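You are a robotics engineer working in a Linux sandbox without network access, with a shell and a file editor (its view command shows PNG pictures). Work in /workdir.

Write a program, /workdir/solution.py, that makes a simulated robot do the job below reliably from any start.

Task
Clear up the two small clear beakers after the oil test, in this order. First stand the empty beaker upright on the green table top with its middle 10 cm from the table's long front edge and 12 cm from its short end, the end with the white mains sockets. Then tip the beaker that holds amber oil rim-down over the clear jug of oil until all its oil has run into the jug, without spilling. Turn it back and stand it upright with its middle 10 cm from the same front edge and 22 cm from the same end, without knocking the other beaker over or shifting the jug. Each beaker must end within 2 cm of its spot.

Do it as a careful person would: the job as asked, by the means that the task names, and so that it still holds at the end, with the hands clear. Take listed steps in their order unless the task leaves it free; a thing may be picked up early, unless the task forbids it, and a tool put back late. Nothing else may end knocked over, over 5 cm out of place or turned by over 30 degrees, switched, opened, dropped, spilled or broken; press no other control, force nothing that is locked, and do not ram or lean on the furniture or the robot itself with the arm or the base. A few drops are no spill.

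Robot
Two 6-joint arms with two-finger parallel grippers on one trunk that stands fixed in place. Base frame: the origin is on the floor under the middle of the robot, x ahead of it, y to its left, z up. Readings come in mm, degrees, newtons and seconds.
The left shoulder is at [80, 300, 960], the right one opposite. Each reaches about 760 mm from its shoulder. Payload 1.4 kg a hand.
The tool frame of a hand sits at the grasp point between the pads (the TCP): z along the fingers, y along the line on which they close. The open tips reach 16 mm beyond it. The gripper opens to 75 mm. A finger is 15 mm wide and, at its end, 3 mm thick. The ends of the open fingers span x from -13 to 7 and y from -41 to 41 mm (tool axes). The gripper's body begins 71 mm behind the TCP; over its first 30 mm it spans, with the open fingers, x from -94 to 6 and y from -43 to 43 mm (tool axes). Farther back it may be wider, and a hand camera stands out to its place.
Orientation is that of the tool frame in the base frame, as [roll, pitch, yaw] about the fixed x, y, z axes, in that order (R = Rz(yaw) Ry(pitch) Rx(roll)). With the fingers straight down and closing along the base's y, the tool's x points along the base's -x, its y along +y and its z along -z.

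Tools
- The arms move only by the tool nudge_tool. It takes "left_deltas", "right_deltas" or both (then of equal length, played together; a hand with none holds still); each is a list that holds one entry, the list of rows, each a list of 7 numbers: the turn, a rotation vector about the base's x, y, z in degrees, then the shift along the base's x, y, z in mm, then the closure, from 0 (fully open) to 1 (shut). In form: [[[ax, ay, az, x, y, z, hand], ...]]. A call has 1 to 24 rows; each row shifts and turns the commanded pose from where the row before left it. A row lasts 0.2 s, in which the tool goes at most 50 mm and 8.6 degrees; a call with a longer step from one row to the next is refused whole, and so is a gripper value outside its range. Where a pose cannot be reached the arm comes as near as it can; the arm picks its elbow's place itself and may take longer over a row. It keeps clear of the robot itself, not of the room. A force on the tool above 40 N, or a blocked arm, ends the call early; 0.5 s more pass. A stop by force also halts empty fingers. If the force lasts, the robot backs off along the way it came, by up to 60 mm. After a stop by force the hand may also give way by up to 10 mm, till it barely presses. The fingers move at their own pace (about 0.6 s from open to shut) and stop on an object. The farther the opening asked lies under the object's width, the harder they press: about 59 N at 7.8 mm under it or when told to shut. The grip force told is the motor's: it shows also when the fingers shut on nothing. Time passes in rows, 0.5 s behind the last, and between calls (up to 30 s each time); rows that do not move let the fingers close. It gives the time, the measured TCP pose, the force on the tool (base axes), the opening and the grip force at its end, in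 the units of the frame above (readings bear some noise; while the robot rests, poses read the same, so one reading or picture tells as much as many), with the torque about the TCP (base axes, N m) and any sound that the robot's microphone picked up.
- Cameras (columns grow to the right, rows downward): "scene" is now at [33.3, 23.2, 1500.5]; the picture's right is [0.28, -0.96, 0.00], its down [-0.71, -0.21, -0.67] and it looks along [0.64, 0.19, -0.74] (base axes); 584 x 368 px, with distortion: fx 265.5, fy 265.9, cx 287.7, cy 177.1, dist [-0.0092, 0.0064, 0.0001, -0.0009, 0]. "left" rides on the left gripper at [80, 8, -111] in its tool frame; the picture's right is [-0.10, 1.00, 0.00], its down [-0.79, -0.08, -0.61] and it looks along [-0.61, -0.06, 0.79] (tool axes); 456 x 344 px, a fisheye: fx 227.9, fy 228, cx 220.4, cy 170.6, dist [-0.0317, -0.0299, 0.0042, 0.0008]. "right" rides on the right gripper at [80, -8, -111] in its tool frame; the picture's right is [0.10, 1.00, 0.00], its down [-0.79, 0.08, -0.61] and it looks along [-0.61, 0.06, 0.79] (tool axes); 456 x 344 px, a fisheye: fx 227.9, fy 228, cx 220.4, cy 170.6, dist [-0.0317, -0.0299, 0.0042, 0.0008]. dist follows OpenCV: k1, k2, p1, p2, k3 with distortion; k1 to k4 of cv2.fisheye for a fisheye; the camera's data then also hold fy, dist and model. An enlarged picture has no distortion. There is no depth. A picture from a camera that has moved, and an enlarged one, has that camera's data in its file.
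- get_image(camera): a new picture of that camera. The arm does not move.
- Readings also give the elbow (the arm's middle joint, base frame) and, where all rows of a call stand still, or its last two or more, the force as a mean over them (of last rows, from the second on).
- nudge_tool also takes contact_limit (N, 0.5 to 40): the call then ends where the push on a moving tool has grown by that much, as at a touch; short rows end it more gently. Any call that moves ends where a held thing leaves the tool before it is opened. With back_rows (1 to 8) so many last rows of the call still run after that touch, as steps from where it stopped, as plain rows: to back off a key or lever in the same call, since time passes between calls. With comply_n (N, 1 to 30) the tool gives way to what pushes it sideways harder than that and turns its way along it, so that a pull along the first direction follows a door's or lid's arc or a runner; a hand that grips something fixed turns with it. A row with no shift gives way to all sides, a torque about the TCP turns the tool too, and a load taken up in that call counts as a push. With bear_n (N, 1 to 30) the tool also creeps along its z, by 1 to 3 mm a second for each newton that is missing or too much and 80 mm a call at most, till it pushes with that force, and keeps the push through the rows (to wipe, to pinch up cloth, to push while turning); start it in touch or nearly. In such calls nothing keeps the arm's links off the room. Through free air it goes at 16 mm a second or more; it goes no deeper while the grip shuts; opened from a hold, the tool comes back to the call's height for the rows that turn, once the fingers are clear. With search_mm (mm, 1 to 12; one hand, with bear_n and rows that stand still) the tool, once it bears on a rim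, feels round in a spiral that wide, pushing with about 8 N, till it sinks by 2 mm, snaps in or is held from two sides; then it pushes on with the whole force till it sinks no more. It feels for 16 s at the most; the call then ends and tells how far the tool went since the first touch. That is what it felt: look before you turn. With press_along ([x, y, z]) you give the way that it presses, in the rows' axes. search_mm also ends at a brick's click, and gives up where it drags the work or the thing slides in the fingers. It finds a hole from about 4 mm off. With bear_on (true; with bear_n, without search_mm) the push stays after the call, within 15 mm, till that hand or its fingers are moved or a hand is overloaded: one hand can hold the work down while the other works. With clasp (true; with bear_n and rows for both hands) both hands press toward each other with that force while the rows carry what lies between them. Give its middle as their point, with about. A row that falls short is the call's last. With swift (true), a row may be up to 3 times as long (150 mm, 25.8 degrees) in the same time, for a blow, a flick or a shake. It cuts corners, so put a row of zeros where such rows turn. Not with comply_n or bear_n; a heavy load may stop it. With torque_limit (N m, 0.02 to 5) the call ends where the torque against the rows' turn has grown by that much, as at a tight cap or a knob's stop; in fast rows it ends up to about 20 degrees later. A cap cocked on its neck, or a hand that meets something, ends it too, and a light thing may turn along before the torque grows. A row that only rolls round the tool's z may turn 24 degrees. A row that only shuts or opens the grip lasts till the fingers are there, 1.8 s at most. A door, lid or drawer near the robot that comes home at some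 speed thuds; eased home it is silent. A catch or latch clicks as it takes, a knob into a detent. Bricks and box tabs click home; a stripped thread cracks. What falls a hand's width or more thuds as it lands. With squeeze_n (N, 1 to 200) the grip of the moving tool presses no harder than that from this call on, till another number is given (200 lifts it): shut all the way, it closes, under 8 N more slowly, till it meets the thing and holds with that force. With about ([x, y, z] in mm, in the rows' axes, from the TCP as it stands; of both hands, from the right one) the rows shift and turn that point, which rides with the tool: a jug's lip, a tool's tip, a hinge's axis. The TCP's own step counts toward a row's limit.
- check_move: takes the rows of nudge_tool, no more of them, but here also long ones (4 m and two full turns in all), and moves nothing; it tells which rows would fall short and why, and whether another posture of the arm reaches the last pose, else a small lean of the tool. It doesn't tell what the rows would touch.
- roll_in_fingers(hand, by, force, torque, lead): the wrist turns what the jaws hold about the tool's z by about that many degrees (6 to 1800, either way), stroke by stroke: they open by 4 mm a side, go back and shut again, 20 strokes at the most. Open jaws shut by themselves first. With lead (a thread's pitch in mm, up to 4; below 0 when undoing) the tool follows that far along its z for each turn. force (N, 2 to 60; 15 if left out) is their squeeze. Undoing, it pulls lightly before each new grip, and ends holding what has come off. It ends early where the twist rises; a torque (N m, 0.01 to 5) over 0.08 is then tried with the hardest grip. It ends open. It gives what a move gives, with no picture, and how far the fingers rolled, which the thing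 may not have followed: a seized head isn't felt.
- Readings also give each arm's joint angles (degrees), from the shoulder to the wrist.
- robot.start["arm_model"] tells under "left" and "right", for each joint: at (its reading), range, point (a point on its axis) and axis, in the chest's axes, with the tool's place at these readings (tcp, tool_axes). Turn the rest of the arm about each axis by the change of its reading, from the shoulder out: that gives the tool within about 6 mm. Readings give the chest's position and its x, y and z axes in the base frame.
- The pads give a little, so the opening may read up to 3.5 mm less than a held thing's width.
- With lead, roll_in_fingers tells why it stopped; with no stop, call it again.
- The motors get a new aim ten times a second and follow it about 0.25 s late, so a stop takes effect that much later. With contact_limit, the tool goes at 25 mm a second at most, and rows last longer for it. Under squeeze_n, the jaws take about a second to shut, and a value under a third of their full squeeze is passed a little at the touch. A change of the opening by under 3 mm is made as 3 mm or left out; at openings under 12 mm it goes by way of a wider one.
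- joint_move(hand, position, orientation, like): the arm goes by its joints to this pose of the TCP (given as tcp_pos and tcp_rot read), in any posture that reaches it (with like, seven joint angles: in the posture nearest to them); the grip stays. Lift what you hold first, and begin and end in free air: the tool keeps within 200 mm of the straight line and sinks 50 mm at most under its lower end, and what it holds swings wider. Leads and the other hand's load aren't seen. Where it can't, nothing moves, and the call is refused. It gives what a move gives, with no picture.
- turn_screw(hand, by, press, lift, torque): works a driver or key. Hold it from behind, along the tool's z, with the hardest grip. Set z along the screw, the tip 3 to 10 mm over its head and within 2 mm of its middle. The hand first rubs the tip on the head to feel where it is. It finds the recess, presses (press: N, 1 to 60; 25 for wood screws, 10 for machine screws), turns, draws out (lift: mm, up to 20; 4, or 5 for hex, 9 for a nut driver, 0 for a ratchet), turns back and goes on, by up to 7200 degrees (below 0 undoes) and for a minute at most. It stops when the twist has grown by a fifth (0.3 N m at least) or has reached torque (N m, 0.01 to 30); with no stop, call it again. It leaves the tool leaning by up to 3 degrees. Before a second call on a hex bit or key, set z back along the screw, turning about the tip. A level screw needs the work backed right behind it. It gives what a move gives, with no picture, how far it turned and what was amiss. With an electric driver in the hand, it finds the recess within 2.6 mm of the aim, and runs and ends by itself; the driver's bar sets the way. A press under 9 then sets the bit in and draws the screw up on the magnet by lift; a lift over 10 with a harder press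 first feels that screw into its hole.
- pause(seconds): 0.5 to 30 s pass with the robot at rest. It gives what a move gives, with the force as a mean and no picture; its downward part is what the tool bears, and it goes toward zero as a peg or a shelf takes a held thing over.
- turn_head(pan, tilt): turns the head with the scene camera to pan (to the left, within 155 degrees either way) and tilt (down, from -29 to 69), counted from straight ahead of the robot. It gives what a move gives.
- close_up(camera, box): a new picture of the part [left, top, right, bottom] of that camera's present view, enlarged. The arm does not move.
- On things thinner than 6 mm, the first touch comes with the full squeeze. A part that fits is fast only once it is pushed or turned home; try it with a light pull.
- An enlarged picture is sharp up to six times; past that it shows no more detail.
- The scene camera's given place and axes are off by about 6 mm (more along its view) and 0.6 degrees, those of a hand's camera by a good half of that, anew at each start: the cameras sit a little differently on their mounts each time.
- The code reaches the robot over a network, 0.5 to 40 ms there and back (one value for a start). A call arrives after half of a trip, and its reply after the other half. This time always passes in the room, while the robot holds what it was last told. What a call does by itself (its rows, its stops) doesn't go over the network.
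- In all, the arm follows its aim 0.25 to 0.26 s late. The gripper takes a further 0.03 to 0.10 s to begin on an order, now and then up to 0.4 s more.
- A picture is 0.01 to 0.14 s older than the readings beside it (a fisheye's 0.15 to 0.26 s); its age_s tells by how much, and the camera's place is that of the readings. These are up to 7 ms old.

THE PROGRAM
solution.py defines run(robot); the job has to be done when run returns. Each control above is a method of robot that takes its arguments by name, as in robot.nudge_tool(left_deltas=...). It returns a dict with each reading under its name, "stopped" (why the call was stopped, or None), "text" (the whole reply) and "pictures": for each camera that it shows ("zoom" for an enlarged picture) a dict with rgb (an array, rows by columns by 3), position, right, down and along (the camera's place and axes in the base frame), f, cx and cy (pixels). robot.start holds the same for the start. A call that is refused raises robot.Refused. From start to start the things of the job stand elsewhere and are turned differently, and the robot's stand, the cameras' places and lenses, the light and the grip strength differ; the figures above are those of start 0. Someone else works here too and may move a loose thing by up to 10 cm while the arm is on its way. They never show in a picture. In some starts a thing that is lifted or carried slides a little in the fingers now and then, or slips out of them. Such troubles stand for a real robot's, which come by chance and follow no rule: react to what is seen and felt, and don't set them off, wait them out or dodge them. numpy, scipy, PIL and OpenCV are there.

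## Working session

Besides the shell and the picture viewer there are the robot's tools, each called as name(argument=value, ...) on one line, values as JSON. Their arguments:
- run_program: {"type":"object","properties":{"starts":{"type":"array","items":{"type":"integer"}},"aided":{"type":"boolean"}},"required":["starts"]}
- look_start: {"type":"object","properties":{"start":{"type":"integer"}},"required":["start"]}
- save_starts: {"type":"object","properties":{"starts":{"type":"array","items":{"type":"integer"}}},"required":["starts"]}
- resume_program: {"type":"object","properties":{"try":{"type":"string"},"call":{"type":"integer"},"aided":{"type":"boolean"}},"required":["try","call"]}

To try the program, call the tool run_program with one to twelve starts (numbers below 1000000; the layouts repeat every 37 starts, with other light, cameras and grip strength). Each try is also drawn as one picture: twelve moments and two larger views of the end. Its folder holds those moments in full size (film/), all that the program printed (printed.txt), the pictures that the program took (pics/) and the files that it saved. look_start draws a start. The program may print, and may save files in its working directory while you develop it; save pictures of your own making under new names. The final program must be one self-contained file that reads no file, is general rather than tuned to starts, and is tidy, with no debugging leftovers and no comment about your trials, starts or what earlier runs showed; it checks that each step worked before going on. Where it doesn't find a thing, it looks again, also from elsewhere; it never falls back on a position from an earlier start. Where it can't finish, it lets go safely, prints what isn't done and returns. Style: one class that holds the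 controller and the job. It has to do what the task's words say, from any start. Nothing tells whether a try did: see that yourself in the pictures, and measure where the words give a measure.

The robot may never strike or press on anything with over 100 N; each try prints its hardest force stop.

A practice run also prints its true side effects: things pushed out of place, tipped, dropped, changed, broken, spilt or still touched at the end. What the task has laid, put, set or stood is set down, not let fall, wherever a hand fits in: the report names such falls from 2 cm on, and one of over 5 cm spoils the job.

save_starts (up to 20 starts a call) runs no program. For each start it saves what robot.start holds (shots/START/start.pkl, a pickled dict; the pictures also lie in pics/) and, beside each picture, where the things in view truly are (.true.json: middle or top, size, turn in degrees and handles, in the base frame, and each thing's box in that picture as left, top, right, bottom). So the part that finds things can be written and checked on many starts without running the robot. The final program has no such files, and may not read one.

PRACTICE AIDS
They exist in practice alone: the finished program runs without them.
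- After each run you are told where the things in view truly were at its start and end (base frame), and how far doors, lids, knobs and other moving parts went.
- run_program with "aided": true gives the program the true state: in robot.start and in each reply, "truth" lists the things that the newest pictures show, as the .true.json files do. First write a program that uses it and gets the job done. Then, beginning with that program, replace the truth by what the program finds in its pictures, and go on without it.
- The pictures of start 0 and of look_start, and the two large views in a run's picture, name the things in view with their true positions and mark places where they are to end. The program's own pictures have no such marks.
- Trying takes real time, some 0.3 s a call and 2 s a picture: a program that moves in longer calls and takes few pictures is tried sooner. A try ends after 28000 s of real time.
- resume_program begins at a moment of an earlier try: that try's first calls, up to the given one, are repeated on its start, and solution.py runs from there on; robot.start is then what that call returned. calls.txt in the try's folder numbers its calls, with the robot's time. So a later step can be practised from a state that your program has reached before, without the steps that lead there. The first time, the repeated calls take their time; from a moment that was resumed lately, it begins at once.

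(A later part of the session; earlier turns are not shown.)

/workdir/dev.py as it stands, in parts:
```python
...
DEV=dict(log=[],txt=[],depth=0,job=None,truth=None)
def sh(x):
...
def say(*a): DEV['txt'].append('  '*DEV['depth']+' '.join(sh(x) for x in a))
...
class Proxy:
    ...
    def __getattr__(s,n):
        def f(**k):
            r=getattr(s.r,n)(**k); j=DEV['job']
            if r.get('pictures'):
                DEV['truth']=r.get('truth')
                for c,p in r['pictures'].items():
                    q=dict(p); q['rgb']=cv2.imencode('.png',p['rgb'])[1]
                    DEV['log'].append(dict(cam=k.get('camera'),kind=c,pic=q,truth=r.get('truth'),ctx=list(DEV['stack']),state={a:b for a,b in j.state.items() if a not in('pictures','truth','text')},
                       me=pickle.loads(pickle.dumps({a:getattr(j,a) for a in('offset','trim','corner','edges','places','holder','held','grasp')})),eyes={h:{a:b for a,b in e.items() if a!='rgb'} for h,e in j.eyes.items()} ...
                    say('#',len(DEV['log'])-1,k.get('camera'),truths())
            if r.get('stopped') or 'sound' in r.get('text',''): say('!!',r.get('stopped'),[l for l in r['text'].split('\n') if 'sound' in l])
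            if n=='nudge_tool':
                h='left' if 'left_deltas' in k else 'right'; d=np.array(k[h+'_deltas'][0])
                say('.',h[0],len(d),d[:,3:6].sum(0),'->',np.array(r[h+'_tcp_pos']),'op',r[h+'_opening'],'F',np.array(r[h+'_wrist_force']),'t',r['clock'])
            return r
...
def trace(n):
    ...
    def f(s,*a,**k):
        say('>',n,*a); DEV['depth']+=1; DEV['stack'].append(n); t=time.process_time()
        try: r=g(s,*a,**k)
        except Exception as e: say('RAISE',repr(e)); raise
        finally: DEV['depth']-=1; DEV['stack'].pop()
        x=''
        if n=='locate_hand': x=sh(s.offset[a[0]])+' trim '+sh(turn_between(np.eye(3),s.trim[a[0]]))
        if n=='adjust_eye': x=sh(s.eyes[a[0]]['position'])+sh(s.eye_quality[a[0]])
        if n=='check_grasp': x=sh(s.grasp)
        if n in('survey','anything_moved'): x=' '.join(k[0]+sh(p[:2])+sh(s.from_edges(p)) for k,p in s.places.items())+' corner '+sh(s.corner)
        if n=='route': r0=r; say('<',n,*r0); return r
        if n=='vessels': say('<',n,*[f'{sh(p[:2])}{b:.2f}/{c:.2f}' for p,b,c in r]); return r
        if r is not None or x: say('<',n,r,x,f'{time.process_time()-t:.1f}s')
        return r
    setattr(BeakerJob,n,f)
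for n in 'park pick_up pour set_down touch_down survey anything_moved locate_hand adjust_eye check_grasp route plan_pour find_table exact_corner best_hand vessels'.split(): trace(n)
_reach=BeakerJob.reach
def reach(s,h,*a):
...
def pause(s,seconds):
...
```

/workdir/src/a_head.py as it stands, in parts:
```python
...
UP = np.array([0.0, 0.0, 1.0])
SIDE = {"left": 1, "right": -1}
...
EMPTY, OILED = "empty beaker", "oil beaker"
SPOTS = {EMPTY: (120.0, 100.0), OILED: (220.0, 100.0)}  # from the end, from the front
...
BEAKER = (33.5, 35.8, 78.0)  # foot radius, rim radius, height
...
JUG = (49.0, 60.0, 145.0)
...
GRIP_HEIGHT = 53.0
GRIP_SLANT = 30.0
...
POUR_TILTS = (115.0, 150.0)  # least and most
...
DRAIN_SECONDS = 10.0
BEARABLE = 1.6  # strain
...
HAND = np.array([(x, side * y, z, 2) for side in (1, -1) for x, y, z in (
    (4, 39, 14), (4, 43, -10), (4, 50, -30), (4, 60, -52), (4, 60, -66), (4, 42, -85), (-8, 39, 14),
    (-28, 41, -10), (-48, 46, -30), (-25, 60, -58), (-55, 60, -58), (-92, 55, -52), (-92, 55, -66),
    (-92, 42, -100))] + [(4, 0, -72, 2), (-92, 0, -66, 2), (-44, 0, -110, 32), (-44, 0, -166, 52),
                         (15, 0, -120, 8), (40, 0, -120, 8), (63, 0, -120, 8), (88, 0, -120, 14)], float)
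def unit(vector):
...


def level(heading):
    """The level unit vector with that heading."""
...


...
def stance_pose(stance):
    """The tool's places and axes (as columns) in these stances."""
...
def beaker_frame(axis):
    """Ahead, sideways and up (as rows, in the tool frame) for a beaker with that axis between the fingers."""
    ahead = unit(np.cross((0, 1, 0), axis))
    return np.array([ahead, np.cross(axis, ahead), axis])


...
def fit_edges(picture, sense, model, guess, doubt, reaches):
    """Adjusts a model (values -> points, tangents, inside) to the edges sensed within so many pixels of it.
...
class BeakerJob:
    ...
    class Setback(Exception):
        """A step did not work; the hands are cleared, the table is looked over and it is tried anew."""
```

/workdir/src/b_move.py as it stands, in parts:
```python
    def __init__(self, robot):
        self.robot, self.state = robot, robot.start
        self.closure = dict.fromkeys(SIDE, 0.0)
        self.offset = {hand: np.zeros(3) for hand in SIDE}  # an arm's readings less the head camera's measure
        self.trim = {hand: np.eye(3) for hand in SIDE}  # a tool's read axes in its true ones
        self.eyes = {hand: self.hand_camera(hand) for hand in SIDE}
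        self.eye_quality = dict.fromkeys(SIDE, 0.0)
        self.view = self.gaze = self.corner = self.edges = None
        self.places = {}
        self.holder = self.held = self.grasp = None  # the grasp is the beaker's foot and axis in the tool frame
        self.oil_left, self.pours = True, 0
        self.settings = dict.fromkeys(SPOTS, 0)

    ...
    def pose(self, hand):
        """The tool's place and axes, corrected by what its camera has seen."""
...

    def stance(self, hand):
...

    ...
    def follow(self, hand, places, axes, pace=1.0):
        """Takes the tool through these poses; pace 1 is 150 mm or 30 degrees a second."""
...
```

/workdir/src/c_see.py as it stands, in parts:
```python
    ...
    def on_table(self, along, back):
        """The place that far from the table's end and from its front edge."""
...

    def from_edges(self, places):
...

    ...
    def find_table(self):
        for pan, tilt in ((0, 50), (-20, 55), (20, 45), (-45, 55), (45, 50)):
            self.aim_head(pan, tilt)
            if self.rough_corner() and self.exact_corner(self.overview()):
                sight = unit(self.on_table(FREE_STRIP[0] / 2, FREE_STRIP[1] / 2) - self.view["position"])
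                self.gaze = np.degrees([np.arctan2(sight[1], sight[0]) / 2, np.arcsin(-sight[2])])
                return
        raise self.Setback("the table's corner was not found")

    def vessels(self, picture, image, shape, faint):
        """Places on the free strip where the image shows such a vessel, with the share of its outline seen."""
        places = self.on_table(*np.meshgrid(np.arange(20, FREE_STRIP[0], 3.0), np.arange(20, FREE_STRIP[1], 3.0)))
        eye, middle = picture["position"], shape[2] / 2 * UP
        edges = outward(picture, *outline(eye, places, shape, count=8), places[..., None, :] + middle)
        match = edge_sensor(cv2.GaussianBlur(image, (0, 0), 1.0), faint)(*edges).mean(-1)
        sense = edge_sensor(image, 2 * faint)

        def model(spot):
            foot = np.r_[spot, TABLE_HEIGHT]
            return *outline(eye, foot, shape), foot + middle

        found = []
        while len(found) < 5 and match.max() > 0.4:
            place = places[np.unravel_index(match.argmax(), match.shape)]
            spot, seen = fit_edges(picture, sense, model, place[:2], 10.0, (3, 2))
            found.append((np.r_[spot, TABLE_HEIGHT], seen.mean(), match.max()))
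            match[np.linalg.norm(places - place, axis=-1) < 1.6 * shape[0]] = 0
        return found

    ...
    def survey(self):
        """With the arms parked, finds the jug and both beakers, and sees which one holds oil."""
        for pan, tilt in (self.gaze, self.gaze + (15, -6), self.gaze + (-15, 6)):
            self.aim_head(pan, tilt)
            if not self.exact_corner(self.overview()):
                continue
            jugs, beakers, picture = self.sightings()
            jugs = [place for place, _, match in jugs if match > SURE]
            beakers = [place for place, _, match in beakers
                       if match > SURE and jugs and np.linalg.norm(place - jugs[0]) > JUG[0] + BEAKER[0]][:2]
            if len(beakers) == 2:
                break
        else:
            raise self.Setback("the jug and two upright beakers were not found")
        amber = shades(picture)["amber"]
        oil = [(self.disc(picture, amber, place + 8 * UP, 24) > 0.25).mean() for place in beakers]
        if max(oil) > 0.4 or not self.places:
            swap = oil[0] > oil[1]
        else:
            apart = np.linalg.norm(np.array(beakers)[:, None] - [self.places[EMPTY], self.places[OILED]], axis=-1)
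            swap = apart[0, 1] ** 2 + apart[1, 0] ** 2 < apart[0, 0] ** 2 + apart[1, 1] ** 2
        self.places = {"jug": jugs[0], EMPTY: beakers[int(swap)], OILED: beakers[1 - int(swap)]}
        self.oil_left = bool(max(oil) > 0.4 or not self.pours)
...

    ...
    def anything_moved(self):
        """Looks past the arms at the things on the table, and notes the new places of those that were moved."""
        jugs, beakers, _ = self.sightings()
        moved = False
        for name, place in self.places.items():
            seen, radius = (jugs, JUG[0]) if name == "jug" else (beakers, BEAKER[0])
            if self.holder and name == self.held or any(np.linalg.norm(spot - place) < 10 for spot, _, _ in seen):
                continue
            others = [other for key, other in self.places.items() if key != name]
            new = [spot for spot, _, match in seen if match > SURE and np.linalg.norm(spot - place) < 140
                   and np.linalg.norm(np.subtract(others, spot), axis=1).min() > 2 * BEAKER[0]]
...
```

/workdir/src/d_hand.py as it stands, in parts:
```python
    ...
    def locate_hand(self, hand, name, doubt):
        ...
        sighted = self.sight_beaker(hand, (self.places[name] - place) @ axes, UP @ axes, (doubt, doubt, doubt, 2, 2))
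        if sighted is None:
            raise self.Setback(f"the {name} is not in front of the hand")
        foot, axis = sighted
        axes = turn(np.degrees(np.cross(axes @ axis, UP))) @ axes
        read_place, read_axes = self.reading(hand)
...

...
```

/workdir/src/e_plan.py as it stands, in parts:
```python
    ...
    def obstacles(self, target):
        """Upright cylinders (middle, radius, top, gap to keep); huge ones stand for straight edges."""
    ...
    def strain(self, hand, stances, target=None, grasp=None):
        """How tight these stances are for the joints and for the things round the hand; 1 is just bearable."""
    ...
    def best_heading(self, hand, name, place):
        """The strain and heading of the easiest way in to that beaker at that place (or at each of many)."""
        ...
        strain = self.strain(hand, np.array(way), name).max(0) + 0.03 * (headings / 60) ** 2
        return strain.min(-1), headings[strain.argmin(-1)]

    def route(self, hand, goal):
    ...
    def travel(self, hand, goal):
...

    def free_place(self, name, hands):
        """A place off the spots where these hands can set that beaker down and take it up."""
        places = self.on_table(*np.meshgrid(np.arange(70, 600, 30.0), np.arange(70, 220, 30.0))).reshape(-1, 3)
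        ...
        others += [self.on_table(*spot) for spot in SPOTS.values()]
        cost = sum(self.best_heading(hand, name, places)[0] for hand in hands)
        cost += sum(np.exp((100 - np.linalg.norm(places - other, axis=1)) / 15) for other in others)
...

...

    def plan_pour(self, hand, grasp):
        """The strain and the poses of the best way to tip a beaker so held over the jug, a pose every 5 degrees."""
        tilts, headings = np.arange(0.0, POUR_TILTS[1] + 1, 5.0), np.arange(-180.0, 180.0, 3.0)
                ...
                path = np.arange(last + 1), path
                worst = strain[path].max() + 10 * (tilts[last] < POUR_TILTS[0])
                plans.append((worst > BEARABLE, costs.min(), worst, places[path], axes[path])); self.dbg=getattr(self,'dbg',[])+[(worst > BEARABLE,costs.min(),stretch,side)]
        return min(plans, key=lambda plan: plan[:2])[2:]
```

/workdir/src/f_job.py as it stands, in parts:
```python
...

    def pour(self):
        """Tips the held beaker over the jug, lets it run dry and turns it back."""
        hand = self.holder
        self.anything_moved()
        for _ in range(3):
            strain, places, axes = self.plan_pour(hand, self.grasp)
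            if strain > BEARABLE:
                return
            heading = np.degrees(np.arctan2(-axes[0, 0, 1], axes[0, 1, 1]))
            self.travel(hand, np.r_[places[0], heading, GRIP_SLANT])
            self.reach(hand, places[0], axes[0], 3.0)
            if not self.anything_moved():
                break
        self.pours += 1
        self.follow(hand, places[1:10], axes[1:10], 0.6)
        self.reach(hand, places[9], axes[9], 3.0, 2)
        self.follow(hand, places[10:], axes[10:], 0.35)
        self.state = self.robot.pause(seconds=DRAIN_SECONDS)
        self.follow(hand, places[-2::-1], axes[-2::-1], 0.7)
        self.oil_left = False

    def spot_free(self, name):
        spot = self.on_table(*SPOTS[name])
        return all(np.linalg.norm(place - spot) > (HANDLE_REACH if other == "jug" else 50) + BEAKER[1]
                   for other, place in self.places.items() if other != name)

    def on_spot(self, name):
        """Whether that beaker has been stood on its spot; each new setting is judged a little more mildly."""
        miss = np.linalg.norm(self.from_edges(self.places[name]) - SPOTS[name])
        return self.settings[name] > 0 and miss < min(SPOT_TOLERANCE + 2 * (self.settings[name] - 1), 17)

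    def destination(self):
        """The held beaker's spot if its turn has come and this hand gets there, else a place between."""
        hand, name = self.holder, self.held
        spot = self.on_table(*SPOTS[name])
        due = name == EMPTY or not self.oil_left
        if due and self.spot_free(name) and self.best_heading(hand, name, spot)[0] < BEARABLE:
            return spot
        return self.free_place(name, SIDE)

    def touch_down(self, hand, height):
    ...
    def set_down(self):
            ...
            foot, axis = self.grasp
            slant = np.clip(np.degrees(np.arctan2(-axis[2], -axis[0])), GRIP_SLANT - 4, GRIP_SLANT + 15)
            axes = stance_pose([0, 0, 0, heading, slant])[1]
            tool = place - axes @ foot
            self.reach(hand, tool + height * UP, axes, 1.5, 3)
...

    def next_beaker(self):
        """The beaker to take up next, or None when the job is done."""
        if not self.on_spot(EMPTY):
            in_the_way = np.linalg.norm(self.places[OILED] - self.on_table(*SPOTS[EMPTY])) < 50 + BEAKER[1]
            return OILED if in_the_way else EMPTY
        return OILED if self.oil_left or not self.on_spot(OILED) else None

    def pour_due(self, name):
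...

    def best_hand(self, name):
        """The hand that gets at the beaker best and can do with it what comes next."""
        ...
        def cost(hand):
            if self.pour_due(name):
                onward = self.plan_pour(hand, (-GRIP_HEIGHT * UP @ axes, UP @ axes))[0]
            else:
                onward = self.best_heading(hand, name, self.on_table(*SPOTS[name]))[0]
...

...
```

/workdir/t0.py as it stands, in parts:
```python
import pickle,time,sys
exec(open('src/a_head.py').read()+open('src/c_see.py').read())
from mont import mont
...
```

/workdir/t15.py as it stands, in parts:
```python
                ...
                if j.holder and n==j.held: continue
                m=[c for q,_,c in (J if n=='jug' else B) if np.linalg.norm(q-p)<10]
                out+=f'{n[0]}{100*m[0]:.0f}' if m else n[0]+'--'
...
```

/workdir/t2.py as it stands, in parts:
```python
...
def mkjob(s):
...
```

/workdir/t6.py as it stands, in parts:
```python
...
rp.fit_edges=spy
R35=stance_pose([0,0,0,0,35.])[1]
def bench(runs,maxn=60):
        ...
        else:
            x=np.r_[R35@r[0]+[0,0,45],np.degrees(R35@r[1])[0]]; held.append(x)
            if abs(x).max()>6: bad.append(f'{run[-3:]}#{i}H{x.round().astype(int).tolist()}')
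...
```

```bash
cd /workdir && python3 - <<'E'
def sub(f,pairs):
    s=open(f).read()
    for a,b in pairs:
        assert s.count(a)==1,(f,a,s.count(a)); s=s.replace(a,b)
    open(f,'w').write(s)
sub('src/a_head.py',[('''        self.places = {}
''','''        self.places, self.in_sight = {}, set()
        self.poor_views = []  # headings along which a hand's camera sees badly
''')])
sub('src/c_see.py',[
('''np.arcsin(-sight[2])])
''','''np.arcsin(-sight[2])])
                self.poor_views.append(self.edges[0])  # the window's glare lies along the table
'''),
('''        moved = False
        for name, place in self.places.items():
            seen, radius = (jugs, JUG[0]) if name == "jug" else (beakers, BEAKER[0])
            if self.holder and name == self.held or any(np.linalg.norm(spot - place) < 10 for spot, _, _ in seen):
                continue
            others = [other for key, other in self.places.items() if key != name]
            new = [spot for spot, _, match in seen if''','''        moved, self.in_sight = False, set()
        for name, place in self.places.items():
            seen, radius = (jugs, JUG[0]) if name == "jug" else (beakers, BEAKER[0])
            if any(np.linalg.norm(spot - place) < 10 for spot, _ in seen):
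                self.in_sight.add(name)
            if name in self.in_sight or self.holder and name == self.held:
                continue
            others = [other for key, other in self.places.items() if key != name]
            new = [spot for spot, match in seen if'''),
('spot, seen = fit_edges(picture, sense, model, place[:2], 10.0, (3, 2))','spot = fit_edges(picture, sense, model, place[:2], 10.0, (3, 2))[0]'),
('seen.mean(), match.max()))','match.max()))'),
('with the share of its outline seen','with how well its outline matches'),
('for place, _, match in jugs','for place, match in jugs'),('for place, _, match in beakers','for place, match in beakers'),
])
sub('src/d_hand.py',[
('''        if sighted is None:
            raise self.Setback(f"the {name} is not in front of the hand")
        foot, axis = sighted
''','''        leeway = np.inf if name in self.in_sight else 20 + 8 * len(self.poor_views)
        if sighted is None or np.linalg.norm((place + axes @ sighted[0] - self.places[name])[:2]) > leeway:
            self.poor_views.append(level(self.stance(hand)[3]))
            raise self.Setback(f"the hand's camera does not show the {name} where it should be")
        foot, axis = sighted
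'''.replace('leeway','plausible'))])
sub('src/e_plan.py',[
('''        ahead = unit(np.cross((0, 1, 0), axis))
        ring = BEAKER[1] * level(np.arange(0.0, 360.0, 30.0)) @ np.array([ahead, np.cross(axis, ahead), axis])
''','''        ring = BEAKER[1] * level(np.arange(0.0, 360.0, 30.0)) @ beaker_frame(axis)
'''),
('''        return strain.min(-1), headings[strain.argmin(-1)]
''','''        dazzle = sum(0.6 * np.exp(7 * (level(headings) @ view - 1)) for view in self.poor_views)
        choice = (strain + dazzle + 100 * (strain > BEARABLE)).argmin(-1)
        return (strain + np.minimum(dazzle, 0.5)).min(-1), headings[choice]
'''),
('''"""The strain and the poses of the best way to tip a beaker so held over the jug, a pose every 5 degrees."""''','''"""The ways to tip a beaker so held over the jug, best first; each has a pose for every 5 degrees."""'''),
('''                worst = strain[path].max() + 10 * (tilts[last] < POUR_TILTS[0])
''','''                if strain[path].max() < 3 * BEARABLE and tilts[last] >= POUR_TILTS[0]:
'''),
('''                plans.append((worst > BEARABLE, costs.min(), worst, places[path], axes[path])); self.dbg=getattr(self,'dbg',[])+[(worst > BEARABLE,costs.min(),stretch,side)]
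        return min(plans, key=lambda plan: plan[:2])[2:]
''','''                    plans.append((costs.min(), places[path], axes[path]))
        return sorted(plans, key=lambda plan: plan[0])
'''),
('def plan_pour','def pour_plans'),
])
s=open('src/f_job.py').read()
i=s.index('    def pour(self)'); k=s.index('    def on_spot')
s=s[:i]+'''    def pour(self):
        """Tips the held beaker over the jug, lets it run dry and turns it back."""
        hand, choice = self.holder, 0
        self.anything_moved()
        for _ in range(4):
            plans = self.pour_plans(hand, self.grasp)
            if not plans:
                return
            _, places, axes = plans[choice % min(len(plans), 2)]
            self.travel(hand, np.r_[places[0], np.degrees(np.arctan2(-axes[0, 0, 1], axes[0, 1, 1])), GRIP_SLANT])
            self.reach(hand, places[0], axes[0], 3.0)
            if not self.anything_moved():
                if "jug" in self.in_sight or choice == 2:
                    break
                choice += 1
        else:
            raise self.Setback("the jug is not where it was seen")
        try:
            self.follow(hand, places[1:10], axes[1:10], 0.6)
            self.reach(hand, places[9], axes[9], 3.0, 2)
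            self.pours += 1
            self.follow(hand, places[10:], axes[10:], 0.35)
            self.state = self.robot.pause(seconds=DRAIN_SECONDS)
            self.oil_left = False
        finally:
            reached = (axes * self.pose(hand)[1]).sum((1, 2)).argmax()
            self.follow(hand, places[reached::-1], axes[reached::-1], 0.7)

    def fits(self, hand, name, place):
        """Whether that hand can stand that beaker at that place, or take it from there."""
        room = min(np.linalg.norm(place[:2] - middle[:2]) - radius for middle, radius, _, _ in self.obstacles(name))
        return room > BEAKER[1] + 6 and self.best_heading(hand, name, place)[0] < BEARABLE

'''+s[k:]
open('src/f_job.py','w').write(s)
sub('src/f_job.py',[
('''        if due and self.spot_free(name) and self.best_heading(hand, name, spot)[0] < BEARABLE:
            return spot
        return self.free_place(name, SIDE)
''','''        return spot if due and self.fits(hand, name, spot) else self.free_place(name)
'''),
('''        due = name == EMPTY or not self.oil_left
''','''        due = name == EMPTY or not self.oil_left
'''),
('Whether that hand can stand that beaker at that place, or take it from there.','Whether there is room for that hand to stand that beaker at that place.'),
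('''            slant = np.clip(np.degrees(np.arctan2(-axis[2], -axis[0])), GRIP_SLANT - 4, GRIP_SLANT + 15)
            axes = stance_pose([0, 0, 0, heading, slant])[1]
''','''            choices = stance_pose([(0, 0, 0, heading, GRIP_SLANT + more) for more in range(-10, 21)])[1]
            lowest = (choices[:, 2] @ (HAND[:, :3] - foot).T - HAND[:, 3]).min(1)
            axes = choices[(choices[:, 2] @ axis + np.minimum(lowest, 14)).argmax()]
'''),
('''        if not self.on_spot(EMPTY):
            in_the_way = np.linalg.norm(self.places[OILED] - self.on_table(*SPOTS[EMPTY])) < 50 + BEAKER[1]
            return OILED if in_the_way else EMPTY
        return OILED if self.oil_left or not self.on_spot(OILED) else None
''','''        if self.on_spot(EMPTY):
            return OILED if self.oil_left or not self.on_spot(OILED) else None
        here, spot = self.places[EMPTY], self.on_table(*SPOTS[EMPTY])
        gripped = any(self.best_heading(hand, EMPTY, here)[0] < BEARABLE for hand in SIDE)
        return EMPTY if gripped and any(self.fits(hand, EMPTY, spot) for hand in SIDE) else OILED
'''),
('''                onward = self.plan_pour(hand, (-GRIP_HEIGHT * UP @ axes, UP @ axes))[0]
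''','''                plans = self.pour_plans(hand, (-GRIP_HEIGHT * UP @ axes, UP @ axes))
                onward = min(plans[0][0] / 4, 0.9 * BEARABLE) if plans else np.inf
'''),
])
sub('src/e_plan.py',[('def free_place(self, name, hands):','def free_place(self, name):'),('where these hands can','where both hands can'),('for hand in hands)','for hand in SIDE)')])
sub('dev.py',[("""*[f'{sh(p[:2])}{b:.2f}/{c:.2f}' for p,b,c in r]); return r""","""*[f'{sh(p[:2])}{c:.2f}' for p,c in r]); return r
        if n=='pour_plans': say('<',n,*[f'{c:.1f}/{5*len(p)-5}' for c,p,a in r]); return r
        if n=='find_handle': x=sh(float(np.degrees(np.arctan2(s.handle[1],s.handle[0]))))+str([t['yaw'] for t in DEV['truth'] or [] if 'jug' in t['name']])"""),('plan_pour find','pour_plans find_handle find'),("'holder','held','grasp')","'holder','held','grasp','handle','in_sight','poor_views')")])
sub('t15.py',[('for q,_,c in','for q,c in')])
E
sed -i 's/R35=stance_pose(\[0,0,0,0,35.\])/R35=stance_pose([0,0,0,0,GRIP_SLANT])/; s/\[0,0,45\]/[0,0,GRIP_HEIGHT]/' t6.py; ./mk.sh; grep -n "94\b" src/e_plan.py
```

```text
970 solution.pyTraceback (most recent call last):
  File "<stdin>", line 6, in <module>
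  File "<stdin>", line 4, in sub
AssertionError: ('src/a_head.py', '        self.places = {}\n', 0)
```

run_program(starts=[69,40,62,37,50,44], aided=true)

```text
start 69: the program ran to its end; ended at 10 s after 10 calls; force stops 0; side effects: none; picture: runs/012_start69/film.png
truly, at the start (base frame, mm): graduated beaker middle [532.0, -35.0, 840.0], turned -70.0 degrees; green table top top [530.0, -35.0, 800.0], turned -135.0 degrees; spray beaker middle [611.0, 88.0, 840.0], turned -135.0 degrees; oil jug middle [755.0, 198.0, 872.0], turned 37.0 degrees; tare key middle [525.0, -307.0, 842.0], slid to -0.0 (shut 0.0, open 2.0); parts scale middle [616.0, -334.0, 829.0], turned -135.0 degrees; power key middle [752.0, -178.0, 863.0], slid to -0.0 (shut 0.0, open 2.0); lead tester cord middle [751.0, -460.0, 812.0]; lead tester plug middle [680.0, -607.0, 910.0], turned 135.0 degrees; ohm key middle [805.0, -194.0, 863.0], slid to -0.0 (shut 0.0, open 2.0); test key middle [791.0, -139.0, 863.0], slid to -0.0 (shut 0.0, open 2.0)
truly, at the end (base frame, mm): graduated beaker middle [532.0, -35.0, 840.0], turned -70.0 degrees; green table top top [530.0, -35.0, 800.0], turned -135.0 degrees; spray beaker middle [611.0, 88.0, 840.0], turned -135.0 degrees; oil jug middle [755.0, 198.0, 872.0], turned 37.0 degrees; tare key middle [525.0, -307.0, 842.0], slid to -0.0 (shut 0.0, open 2.0)
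truly, parts that move: tare key slides from 0 (shut) to 2 (open) mm: -0 at the start, -0 to -0 on the way, -0 at the end; power key slides from 0 (shut) to 2 (open) mm: -0 at the start, -0 to -0 on the way, -0 at the end; ohm key slides from 0 (shut) to 2 (open) mm: -0 at the start, -0 to -0 on the way, -0 at the end; test key slides from 0 (shut) to 2 (open) mm: -0 at the start, -0 to -0 on the way, -0 at the end
Traceback (most recent call last):
  File "solution.py", line 968, in run
    try: j.run()
         ~~~~~^^
  File "solution.py", line 890, in run
    if self.step():
       ~~~~~~~~~^^
  File "solution.py", line 867, in step
    self.survey()
    ~~~~~~~~~~~^^
  File "solution.py", line 938, in f
    try: r=g(s,*a,**k)
           ~^^^^^^^^^^
  File "solution.py", line 459, in survey
    self.find_handle()
    ~~~~~~~~~~~~~~~~^^
  File "solution.py", line 433, in find_handle
    if self.handle is None or match.max() > SURE + 0.1:
       ^^^^^^^^^^^
AttributeError: 'BeakerJob' object has no attribute 'handle'

start 40: the program ran to its end; ended at 10 s after 10 calls; force stops 0; side effects: none; picture: runs/012_start40/film.png
truly, at the start (base frame, mm): graduated beaker middle [453.0, -139.0, 840.0], turned 175.0 degrees; green table top top [601.0, 106.0, 800.0], turned -135.0 degrees; spray beaker middle [532.0, 61.0, 840.0], turned -142.0 degrees; oil jug middle [680.0, 142.0, 872.0], turned 33.0 degrees; tare key middle [595.0, -165.0, 842.0], slid to -0.0 (shut 0.0, open 2.0); parts scale middle [687.0, -192.0, 829.0], turned -135.0 degrees; lead tester plug middle [751.0, -465.0, 910.0], turned 135.0 degrees; lead tester cord middle [822.0, -318.0, 812.0]
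truly, at the end (base frame, mm): graduated beaker middle [453.0, -139.0, 840.0], turned 175.0 degrees; green table top top [601.0, 106.0, 800.0], turned -135.0 degrees; spray beaker middle [532.0, 61.0, 840.0], turned -142.0 degrees; oil jug middle [680.0, 142.0, 872.0], turned 33.0 degrees
truly, parts that move: tare key slides from 0 (shut) to 2 (open) mm: -0 at the start, -0 to -0 on the way, -0 at the end
Traceback (most recent call last):
  File "solution.py", line 968, in run
    try: j.run()
         ~~~~~^^
  File "solution.py", line 890, in run
    if self.step():
       ~~~~~~~~~^^
  File "solution.py", line 867, in step
    self.survey()
    ~~~~~~~~~~~^^
  File "solution.py", line 938, in f
    try: r=g(s,*a,**k)
           ~^^^^^^^^^^
  File "solution.py", line 459, in survey
    self.find_handle()
    ~~~~~~~~~~~~~~~~^^
  File "solution.py", line 433, in find_handle
    if self.handle is None or match.max() > SURE + 0.1:
       ^^^^^^^^^^^
AttributeError: 'BeakerJob' object has no attribute 'handle'

start 62: the program ran to its end; ended at 10 s after 10 calls; force stops 0; side effects: none; picture: runs/012_start62/film.png
truly, at the start (base frame, mm): graduated beaker middle [500.0, -211.0, 840.0], turned -90.0 degrees; green table top top [450.0, 50.0, 800.0], turned -90.0 degrees; spray beaker middle [445.0, -107.0, 840.0], turned -72.0 degrees; oil jug middle [459.0, 83.0, 872.0], turned -123.0 degrees; tare key middle [638.0, -146.0, 842.0], slid to -0.0 (shut 0.0, open 2.0); socket latch button middle [700.0, 285.0, 883.0], slid to -0.0 (shut 0.0, open 4.0); test key middle [708.0, 161.0, 863.0], slid to -0.0 (shut 0.0, open 2.0); power key middle [708.0, 106.0, 863.0], slid to -0.0 (shut 0.0, open 2.0); parts scale middle [722.0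, -100.0, 829.0], turned -90.0 degrees; ohm key middle [757.0, 132.0, 863.0], slid to -0.0 (shut 0.0, open 2.0)
truly, at the end (base frame, mm): graduated beaker middle [500.0, -211.0, 840.0], turned -90.0 degrees; green table top top [450.0, 50.0, 800.0], turned -90.0 degrees; spray beaker middle [445.0, -107.0, 840.0], turned -72.0 degrees; oil jug middle [459.0, 83.0, 872.0], turned -123.0 degrees
truly, parts that move: tare key slides from 0 (shut) to 2 (open) mm: -0 at the start, -0 to -0 on the way, -0 at the end; socket latch button slides from 0 (shut) to 4 (open) mm: -0 at the start, -0 to -0 on the way, -0 at the end; test key slides from 0 (shut) to 2 (open) mm: -0 at the start, -0 to -0 on the way, -0 at the end; power key slides from 0 (shut) to 2 (open) mm: -0 at the start, -0 to -0 on the way, -0 at the end; ohm key slides from 0 (shut) to 2 (open) mm: -0 at the start, -0 to -0 on the way, -0 at the end
Traceback (most recent call last):
  File "solution.py", line 968, in run
    try: j.run()
         ~~~~~^^
  File "solution.py", line 890, in run
    if self.step():
       ~~~~~~~~~^^
  File "solution.py", line 867, in step
    self.survey()
    ~~~~~~~~~~~^^
  File "solution.py", line 938, in f
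    try: r=g(s,*a,**k)
           ~^^^^^^^^^^
  File "solution.py", line 459, in survey
    self.find_handle()
    ~~~~~~~~~~~~~~~~^^
  File "solution.py", line 433, in find_handle
    if self.handle is None or match.max() > SURE + 0.1:
       ^^^^^^^^^^^
AttributeError: 'BeakerJob' object has no attribute 'handle'

start 37: the program ran to its end; ended at 11 s after 10 calls; force stops 0; side effects: none; picture: runs/012_start37/film.png
truly, at the start (base frame, mm): graduated beaker middle [519.0, 4.0, 840.0], turned -49.0 degrees; green table top top [500.0, 50.0, 800.0], turned -90.0 degrees; spray beaker middle [447.0, 114.0, 840.0], turned 157.0 degrees; oil jug middle [510.0, 357.0, 872.0], turned -61.0 degrees; tare key middle [688.0, -146.0, 842.0], slid to -0.0 (shut 0.0, open 2.0); parts scale middle [772.0, -100.0, 829.0], turned -90.0 degrees; socket latch button middle [750.0, 285.0, 883.0], slid to -0.0 (shut 0.0, open 4.0)
truly, at the end (base frame, mm): graduated beaker middle [519.0, 4.0, 840.0], turned -49.0 degrees; green table top top [500.0, 50.0, 800.0], turned -90.0 degrees; spray beaker middle [447.0, 114.0, 840.0], turned 157.0 degrees; oil jug middle [510.0, 357.0, 872.0], turned -61.0 degrees
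truly, parts that move: tare key slides from 0 (shut) to 2 (open) mm: -0 at the start, -0 to -0 on the way, -0 at the end; socket latch button slides from 0 (shut) to 4 (open) mm: -0 at the start, -0 to -0 on the way, -0 at the end
Traceback (most recent call last):
  File "solution.py", line 968, in run
    try: j.run()
         ~~~~~^^
  File "solution.py", line 890, in run
    if self.step():
       ~~~~~~~~~^^
  File "solution.py", line 867, in step
    self.survey()
    ~~~~~~~~~~~^^
  File "solution.py", line 938, in f
    try: r=g(s,*a,**k)
           ~^^^^^^^^^^
  File "solution.py", line 459, in survey
    self.find_handle()
    ~~~~~~~~~~~~~~~~^^
  File "solution.py", line 433, in find_handle
    if self.handle is None or match.max() > SURE + 0.1:
       ^^^^^^^^^^^
AttributeError: 'BeakerJob' object has no attribute 'handle'

start 50: the program ran to its end; ended at 11 s after 10 calls; force stops 0; side effects: none; picture: runs/012_start50/film.png
truly, at the start (base frame, mm): graduated beaker middle [539.0, -281.0, 840.0], turned -180.0 degrees; green table top top [500.0, 0.0, 800.0], turned -90.0 degrees; spray beaker middle [477.0, -128.0, 840.0], turned 93.0 degrees; oil jug middle [519.0, 59.0, 872.0], turned -123.0 degrees; socket latch button middle [750.0, 235.0, 883.0], slid to -0.0 (shut 0.0, open 4.0); power key middle [758.0, 56.0, 863.0], slid to -0.0 (shut 0.0, open 2.0)
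truly, at the end (base frame, mm): graduated beaker middle [539.0, -281.0, 840.0], turned -180.0 degrees; green table top top [500.0, 0.0, 800.0], turned -90.0 degrees; spray beaker middle [477.0, -128.0, 840.0], turned 93.0 degrees; oil jug middle [519.0, 59.0, 872.0], turned -123.0 degrees
truly, parts that move: socket latch button slides from 0 (shut) to 4 (open) mm: -0 at the start, -0 to -0 on the way, -0 at the end; power key slides from 0 (shut) to 2 (open) mm: -0 at the start, -0 to -0 on the way, -0 at the end
Traceback (most recent call last):
  File "solution.py", line 968, in run
    try: j.run()
         ~~~~~^^
  File "solution.py", line 890, in run
    if self.step():
       ~~~~~~~~~^^
  File "solution.py", line 867, in step
    self.survey()
    ~~~~~~~~~~~^^
  File "solution.py", line 938, in f
    try: r=g(s,*a,**k)
           ~^^^^^^^^^^
  File "solution.py", line 459, in survey
    self.find_handle()
    ~~~~~~~~~~~~~~~~^^
  File "solution.py", line 433, in find_handle
    if self.handle is None or match.max() > SURE + 0.1:
       ^^^^^^^^^^^
AttributeError: 'BeakerJob' object has no attribute 'handle'

start 44: the program ran to its end; ended at 11 s after 10 calls; force stops 0; side effects: none; picture: runs/012_start44/film.png
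truly, at the start (base frame, mm): graduated beaker middle [507.0, -143.0, 840.0], turned 47.0 degrees; green table top top [500.0, 50.0, 800.0], turned -90.0 degrees; spray beaker middle [458.0, 15.0, 840.0], turned -118.0 degrees; oil jug middle [504.0, 210.0, 872.0], turned -138.0 degrees; tare key middle [688.0, -146.0, 842.0], slid to -0.0 (shut 0.0, open 2.0); parts scale middle [772.0, -100.0, 829.0], turned -90.0 degrees; socket latch button middle [750.0, 285.0, 883.0], slid to -0.0 (shut 0.0, open 4.0)
truly, at the end (base frame, mm): graduated beaker middle [507.0, -143.0, 840.0], turned 47.0 degrees; green table top top [500.0, 50.0, 800.0], turned -90.0 degrees; spray beaker middle [458.0, 15.0, 840.0], turned -118.0 degrees; oil jug middle [504.0, 210.0, 872.0], turned -138.0 degrees
truly, parts that move: tare key slides from 0 (shut) to 2 (open) mm: -0 at the start, -0 to -0 on the way, -0 at the end; socket latch button slides from 0 (shut) to 4 (open) mm: -0 at the start, -0 to -0 on the way, -0 at the end
Traceback (most recent call last):
  File "solution.py", line 968, in run
    try: j.run()
         ~~~~~^^
  File "solution.py", line 890, in run
    if self.step():
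       ~~~~~~~~~^^
  File "solution.py", line 867, in step
    self.survey()
    ~~~~~~~~~~~^^
  File "solution.py", line 938, in f
    try: r=g(s,*a,**k)
           ~^^^^^^^^^^
  File "solution.py", line 459, in survey
    self.find_handle()
    ~~~~~~~~~~~~~~~~^^
  File "solution.py", line 433, in find_handle
    if self.handle is None or match.max() > SURE + 0.1:
       ^^^^^^^^^^^
AttributeError: 'BeakerJob' object has no attribute 'handle'
```

```bash
cd /workdir && cat > ed.py <<'E'
def sub(f,pairs):
    s=open(f).read()
    for a,b in pairs:
        if s.count(a)!=1: print('!!!! FAILED',f,s.count(a),a[:90]); continue
        s=s.replace(a,b)
    open(f,'w').write(s)
def between(f,a,b,new):
    s=open(f).read(); i=s.index(a); k=s.index(b,i) if b else len(s); open(f,'w').write(s[:i]+new+s[k:])
E
python3 - <<'E'
from ed import *
sub('src/b_move.py',[('''        self.places = {}
''','''        self.places, self.in_sight = {}, set()
        self.poor_views = []  # directions along which a hand's camera sees badly
'''),('self.edges = None','self.edges = self.handle = None')])
s=open('src/a_head.py').read().rstrip()+'\n'; open('src/a_head.py','w').write(s)
s='\n'+open('src/b_move.py').read().lstrip('\n'); open('src/b_move.py','w').write(s)
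sub('src/c_see.py',[
('''np.arcsin(-sight[2])])
''','''np.arcsin(-sight[2])])
                self.poor_views.append(self.edges[0])  # the window's glare lies along the table
'''),
('''        moved = False
        for name, place in self.places.items():
            seen, radius = (jugs, JUG[0]) if name == "jug" else (beakers, BEAKER[0])
            if self.holder and name == self.held or any(np.linalg.norm(spot - place) < 10 for spot, _, _ in seen):
                continue
            others = [other for key, other in self.places.items() if key != name]
            new = [spot for spot, _, match in seen if''','''        moved, self.in_sight = False, set()
        for name, place in self.places.items():
            seen, radius = (jugs, JUG[0]) if name == "jug" else (beakers, BEAKER[0])
            if any(np.linalg.norm(spot - place) < 10 for spot, _ in seen):
                self.in_sight.add(name)
            if name in self.in_sight or self.holder and name == self.held:
                continue
            others = [other for key, other in self.places.items() if key != name]
            new = [spot for spot, match in seen if'''),
('spot, seen = fit_edges(picture, sense, model, place[:2], 10.0, (3, 2))','spot = fit_edges(picture, sense, model, place[:2], 10.0, (3, 2))[0]'),
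('seen.mean(), match.max()))','match.max()))'),
('with the share of its outline seen','with how well its outline matches'),
('for place, _, match in jugs','for place, match in jugs'),('for place, _, match in beakers','for place, match in beakers'),
])
sub('src/d_hand.py',[
('''        if sighted is None:
            raise self.Setback(f"the {name} is not in front of the hand")
        foot, axis = sighted
''','''        plausible = np.inf if name in self.in_sight else 20 + 8 * len(self.poor_views)
        if sighted is None or np.linalg.norm((place + axes @ sighted[0] - self.places[name])[:2]) > plausible:
            self.poor_views.append(level(self.stance(hand)[3]))
            raise self.Setback(f"the hand's camera does not show the {name} where it should be")
        foot, axis = sighted
''')])
sub('src/e_plan.py',[
('''        ahead = unit(np.cross((0, 1, 0), axis))
        ring = BEAKER[1] * level(np.arange(0.0, 360.0, 30.0)) @ np.array([ahead, np.cross(axis, ahead), axis])
''','''        ring = BEAKER[1] * level(np.arange(0.0, 360.0, 30.0)) @ beaker_frame(axis)
'''),
('''        return strain.min(-1), headings[strain.argmin(-1)]
''','''        dazzle = sum(0.6 * np.exp(7 * (level(headings) @ view - 1)) for view in self.poor_views)
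        choice = (strain + dazzle + 100 * (strain > BEARABLE)).argmin(-1)
        return (strain + np.minimum(dazzle, 0.5)).min(-1), headings[choice]
'''),
('''"""The strain and the poses of the best way to tip a beaker so held over the jug, a pose every 5 degrees."""''','''"""Ways to tip a beaker so held over the jug, best first: the cost, and a pose for every 5 degrees."""'''),
('''                worst = strain[path].max() + 10 * (tilts[last] < POUR_TILTS[0])
''','''                if strain[path].max() < 3 * BEARABLE and tilts[last] >= POUR_TILTS[0]:
'''),
('''                plans.append((worst > BEARABLE, costs.min(), worst, places[path], axes[path])); self.dbg=getattr(self,'dbg',[])+[(worst > BEARABLE,costs.min(),stretch,side)]
        return min(plans, key=lambda plan: plan[:2])[2:]
''','''                    plans.append((costs.min(), places[path], axes[path]))
        return sorted(plans, key=lambda plan: plan[0])
'''),
('def plan_pour','def pour_plans'),
('def free_place(self, name, hands):','def free_place(self, name):'),('where these hands can','where both hands can'),('for hand in hands)','for hand in SIDE)')
])
between('src/f_job.py','    def pour(self)','    def on_spot','''    def pour(self):
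        """Tips the held beaker over the jug, lets it run dry and turns it back."""
        hand, choice = self.holder, 0
        self.anything_moved()
        for _ in range(4):
            plans = self.pour_plans(hand, self.grasp)
            if not plans:
                return
            _, places, axes = plans[choice % min(len(plans), 2)]
            self.travel(hand, np.r_[places[0], np.degrees(np.arctan2(-axes[0, 0, 1], axes[0, 1, 1])), GRIP_SLANT])
            self.reach(hand, places[0], axes[0], 3.0)
            if not self.anything_moved():
                if "jug" in self.in_sight or choice == 2:
                    break
                choice += 1
        else:
            raise self.Setback("the jug is not where it was seen")
        try:
            self.follow(hand, places[1:10], axes[1:10], 0.6)
            self.reach(hand, places[9], axes[9], 3.0, 2)
            self.pours += 1
            self.follow(hand, places[10:], axes[10:], 0.35)
            self.state = self.robot.pause(seconds=DRAIN_SECONDS)
            self.oil_left = False
        finally:
            reached = (axes * self.pose(hand)[1]).sum((1, 2)).argmax()
            self.follow(hand, places[reached::-1], axes[reached::-1], 0.7)

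    def fits(self, hand, name, place):
        """Whether there is room for that hand to stand that beaker at that place."""
        room = min(np.linalg.norm(place[:2] - middle[:2]) - radius for middle, radius, _, _ in self.obstacles(name))
        return room > BEAKER[1] + 6 and self.best_heading(hand, name, place)[0] < BEARABLE

''')
sub('src/f_job.py',[
('''        if due and self.spot_free(name) and self.best_heading(hand, name, spot)[0] < BEARABLE:
            return spot
        return self.free_place(name, SIDE)
''','''        return spot if due and self.fits(hand, name, spot) else self.free_place(name)
'''),
('''            slant = np.clip(np.degrees(np.arctan2(-axis[2], -axis[0])), GRIP_SLANT - 4, GRIP_SLANT + 15)
            axes = stance_pose([0, 0, 0, heading, slant])[1]
''','''            choices = stance_pose([(0, 0, 0, heading, GRIP_SLANT + more) for more in range(-10, 21)])[1]
            lowest = (choices[:, 2] @ (HAND[:, :3] - foot).T - HAND[:, 3]).min(1)
            axes = choices[(choices[:, 2] @ axis + np.minimum(lowest, 14)).argmax()]
'''),
('''        if not self.on_spot(EMPTY):
            in_the_way = np.linalg.norm(self.places[OILED] - self.on_table(*SPOTS[EMPTY])) < 50 + BEAKER[1]
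            return OILED if in_the_way else EMPTY
        return OILED if self.oil_left or not self.on_spot(OILED) else None
''','''        if self.on_spot(EMPTY):
            return OILED if self.oil_left or not self.on_spot(OILED) else None
        here, spot = self.places[EMPTY], self.on_table(*SPOTS[EMPTY])
        gripped = any(self.best_heading(hand, EMPTY, here)[0] < BEARABLE for hand in SIDE)
        return EMPTY if gripped and any(self.fits(hand, EMPTY, spot) for hand in SIDE) else OILED
'''),
('''                onward = self.plan_pour(hand, (-GRIP_HEIGHT * UP @ axes, UP @ axes))[0]
''','''                plans = self.pour_plans(hand, (-GRIP_HEIGHT * UP @ axes, UP @ axes))
                onward = min(plans[0][0] / 4, 0.9 * BEARABLE) if plans else np.inf
'''),
])
sub('dev.py',[("""*[f'{sh(p[:2])}{b:.2f}/{c:.2f}' for p,b,c in r]); return r""","""*[f'{sh(p[:2])}{c:.2f}' for p,c in r]); return r
        if n=='pour_plans': say('<',n,*[f'{c:.1f}/{5*len(p)-5}' for c,p,a in r]); return r
        if n=='find_handle': x=sh(float(np.degrees(np.arctan2(s.handle[1],s.handle[0]))))+str([t['yaw'] for t in DEV['truth'] or [] if 'jug' in t['name']])"""),('plan_pour find','pour_plans find_handle find'),("'holder','held','grasp')","'holder','held','grasp','handle','in_sight','poor_views')")])
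sub('t15.py',[('for q,_,c in','for q,c in')])
E
cat > t3.py <<'E'
from t2 import *
for s in (eval(sys.argv[1]) if sys.argv[1:] else range(37)):
    j,T=mkjob(s); j.poor_views=[T['u']]; U=np.degrees(np.arctan2(T['u'][1],T['u'][0])); out=f'{s:2d}'
    R=stance_pose([0,0,0,0,GRIP_SLANT])[1]; j.grasp=(-GRIP_HEIGHT*UP@R,UP@R)
    for k in range(6):
        n=j.next_beaker()
        if n is None: break
        h=j.best_hand(n); c,a=j.best_heading(h,n,j.places[n]); j.holder,j.held=h,n; out+=f' | {h[0]}:{n[0]} {c:.1f}@{a-U:.0f}'
        if j.pour_due(n):
            p=j.pour_plans(h,j.grasp); out+=f' pour {p[0][0]:.1f}/{5*len(p[0][1])-5}' if p else ' nopour'; j.oil_left=not p
        d=j.destination(); c,a=j.best_heading(h,n,d); j.places[n]=d; j.settings[n]+=1; j.holder=None; out+=f' >{j.from_edges(d).round().astype(int)} {c:.1f}@{a-U:.0f}'
    print(out)
E
./mk.sh; python3 t3.py
```

```text
986 solution.py
 0 | r:e 0.0@-60 >[120 100] 0.0@-110 | l:o 0.0@-80 pour 1.9/135 >[220 100] 0.1@-170
 1 | r:e 0.0@-75 >[120 100] 0.0@-120 | l:o 0.0@-75 pour 1.8/135 >[220 100] 0.1@-160
 2 | r:e 0.0@-65 >[120 100] 0.0@-110 | l:o 0.0@-95 pour 1.8/135 >[220 100] 0.1@-165
 3 | l:e 0.0@-75 >[120 100] 0.0@-80 | l:o 0.1@-65 pour 4.8/120 >[220 100] 0.2@-140
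 4 | r:e 0.0@-85 >[120 100] 0.0@-110 | l:o 0.0@-75 pour 1.8/135 >[220 100] 0.1@-170
 5 | r:e 0.0@-90 >[120 100] 0.0@-110 | l:o 0.0@-70 pour 1.8/135 >[220 100] 0.1@-170
 6 | r:e 0.0@-65 >[120 100] 0.0@-115 | l:o 0.2@-45 pour 1.8/135 >[220 100] 0.1@-165
 7 | r:e 0.0@-90 >[120 100] 0.0@-110 | l:o 0.0@-90 pour 1.8/135 >[220 100] 0.1@-155
 8 | l:e 0.0@-75 >[120 100] 0.0@-75 | l:o 0.1@-75 pour 2.7/125 >[220 100] 0.3@-95
 9 | r:e 0.0@-90 >[120 100] 0.0@-110 | l:o 0.0@-80 pour 1.8/135 >[220 100] 0.1@-165
10 | r:e 0.0@-75 >[120 100] 0.0@-120 | l:o 0.0@-90 pour 1.9/135 >[220 100] 0.1@-160
11 | r:e 0.0@-100 >[120 100] 0.0@-120 | l:o 0.0@-90 pour 1.8/135 >[220 100] 0.1@-160
12 | r:e 0.0@-85 >[120 100] 0.0@-110 | l:o 0.2@-45 pour 1.8/135 >[220 100] 0.1@-170
13 | r:e 0.0@-85 >[120 100] 0.0@-70 | l:o 0.1@-95 pour 1.8/135 >[220 100] 0.2@-100
14 | r:e 0.0@-60 >[120 100] 0.0@-115 | l:o 0.0@-85 pour 1.8/135 >[220 100] 0.1@-165
15 | r:e 0.0@-65 >[120 100] 0.0@-80 | l:o 0.0@-95 pour 2.0/135 >[220 100] 0.1@-155
16 | r:e 0.0@-65 >[120 100] 0.0@-110 | l:o 0.0@-75 pour 1.8/135 >[220 100] 0.1@-170
17 | r:e 0.2@-45 >[120 100] 0.0@-95 | l:o 0.0@-95 pour 1.8/135 >[220 100] 0.1@-150
18 | l:e 0.0@-90 >[120 100] 0.0@-120 | l:o 0.1@-60 pour 1.8/135 >[220 100] 0.1@-170
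19 | r:e 0.0@-105 >[120 100] 0.2@-75 | l:o 0.2@-130 pour 1.9/135 >[220 100] 0.2@-95
20 | r:e 0.1@-60 >[120 100] 0.1@-110 | l:o 0.0@-130 pour 1.8/135 >[220 100] 0.1@-155
21 | l:e 0.0@-95 >[120 100] 0.0@-120 | l:o 0.0@-90 pour 1.8/135 >[220 100] 0.1@-165
22 | r:e 0.0@-85 >[120 100] 0.0@-110 | l:o 0.0@-70 pour 1.8/135 >[220 100] 0.1@-170
23 | r:e 0.1@-75 >[120 100] 0.0@-110 | l:o 0.0@-75 pour 1.8/135 >[220 100] 0.1@-170
24 | r:e 0.1@-75 >[120 100] 0.0@-95 | l:o 0.0@-80 pour 1.8/135 >[220 100] 0.1@-155
25 | r:e 0.1@-60 >[120 100] 0.3@-45 | l:o 0.5@-105 pour 1.8/135 >[220 100] 0.3@-95
26 | r:e 0.0@-100 >[120 100] 0.0@-115 | l:o 0.0@-120 pour 1.8/135 >[220 100] 0.1@-155
27 | r:e 0.0@-90 >[120 100] 0.0@-115 | l:o 0.1@-60 pour 1.8/135 >[220 100] 0.1@-165
28 | r:e 0.0@-70 >[120 100] 0.0@-120 | l:o 0.0@-95 pour 1.8/135 >[220 100] 0.1@-160
29 | r:e 0.0@-70 >[120 100] 0.0@-120 | l:o 0.0@-95 pour 1.8/135 >[220 100] 0.1@-170
30 | l:e 0.0@-60 >[120 100] 0.0@-105 | l:o 0.0@-65 pour 3.1/125 >[220 100] 0.2@-145
31 | r:e 0.0@-80 >[120 100] 0.0@-110 | l:o 0.0@-95 pour 1.8/135 >[220 100] 0.1@-165
32 | l:e 0.0@-70 >[120 100] 0.0@-105 | l:o 0.0@-65 pour 11.0/115 >[220 100] 0.2@-145
33 | r:e 0.0@-95 >[120 100] 0.0@-120 | l:o 0.0@-125 pour 1.8/135 >[220 100] 0.1@-170
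34 | r:e 0.0@-80 >[120 100] 0.0@-95 | l:o 0.0@-70 pour 1.8/135 >[490  70] 0.0@-90 | r:o 0.0@-85 >[220 100] 0.1@-140
35 | r:e 0.1@-60 >[120 100] 0.0@-110 | l:o 0.0@-75 pour 1.8/135 >[220 100] 0.1@-165
36 | l:e 0.0@-95 >[120 100] 0.0@-120 | l:o 0.0@-70 pour 1.8/135 >[220 100] 0.1@-155
```

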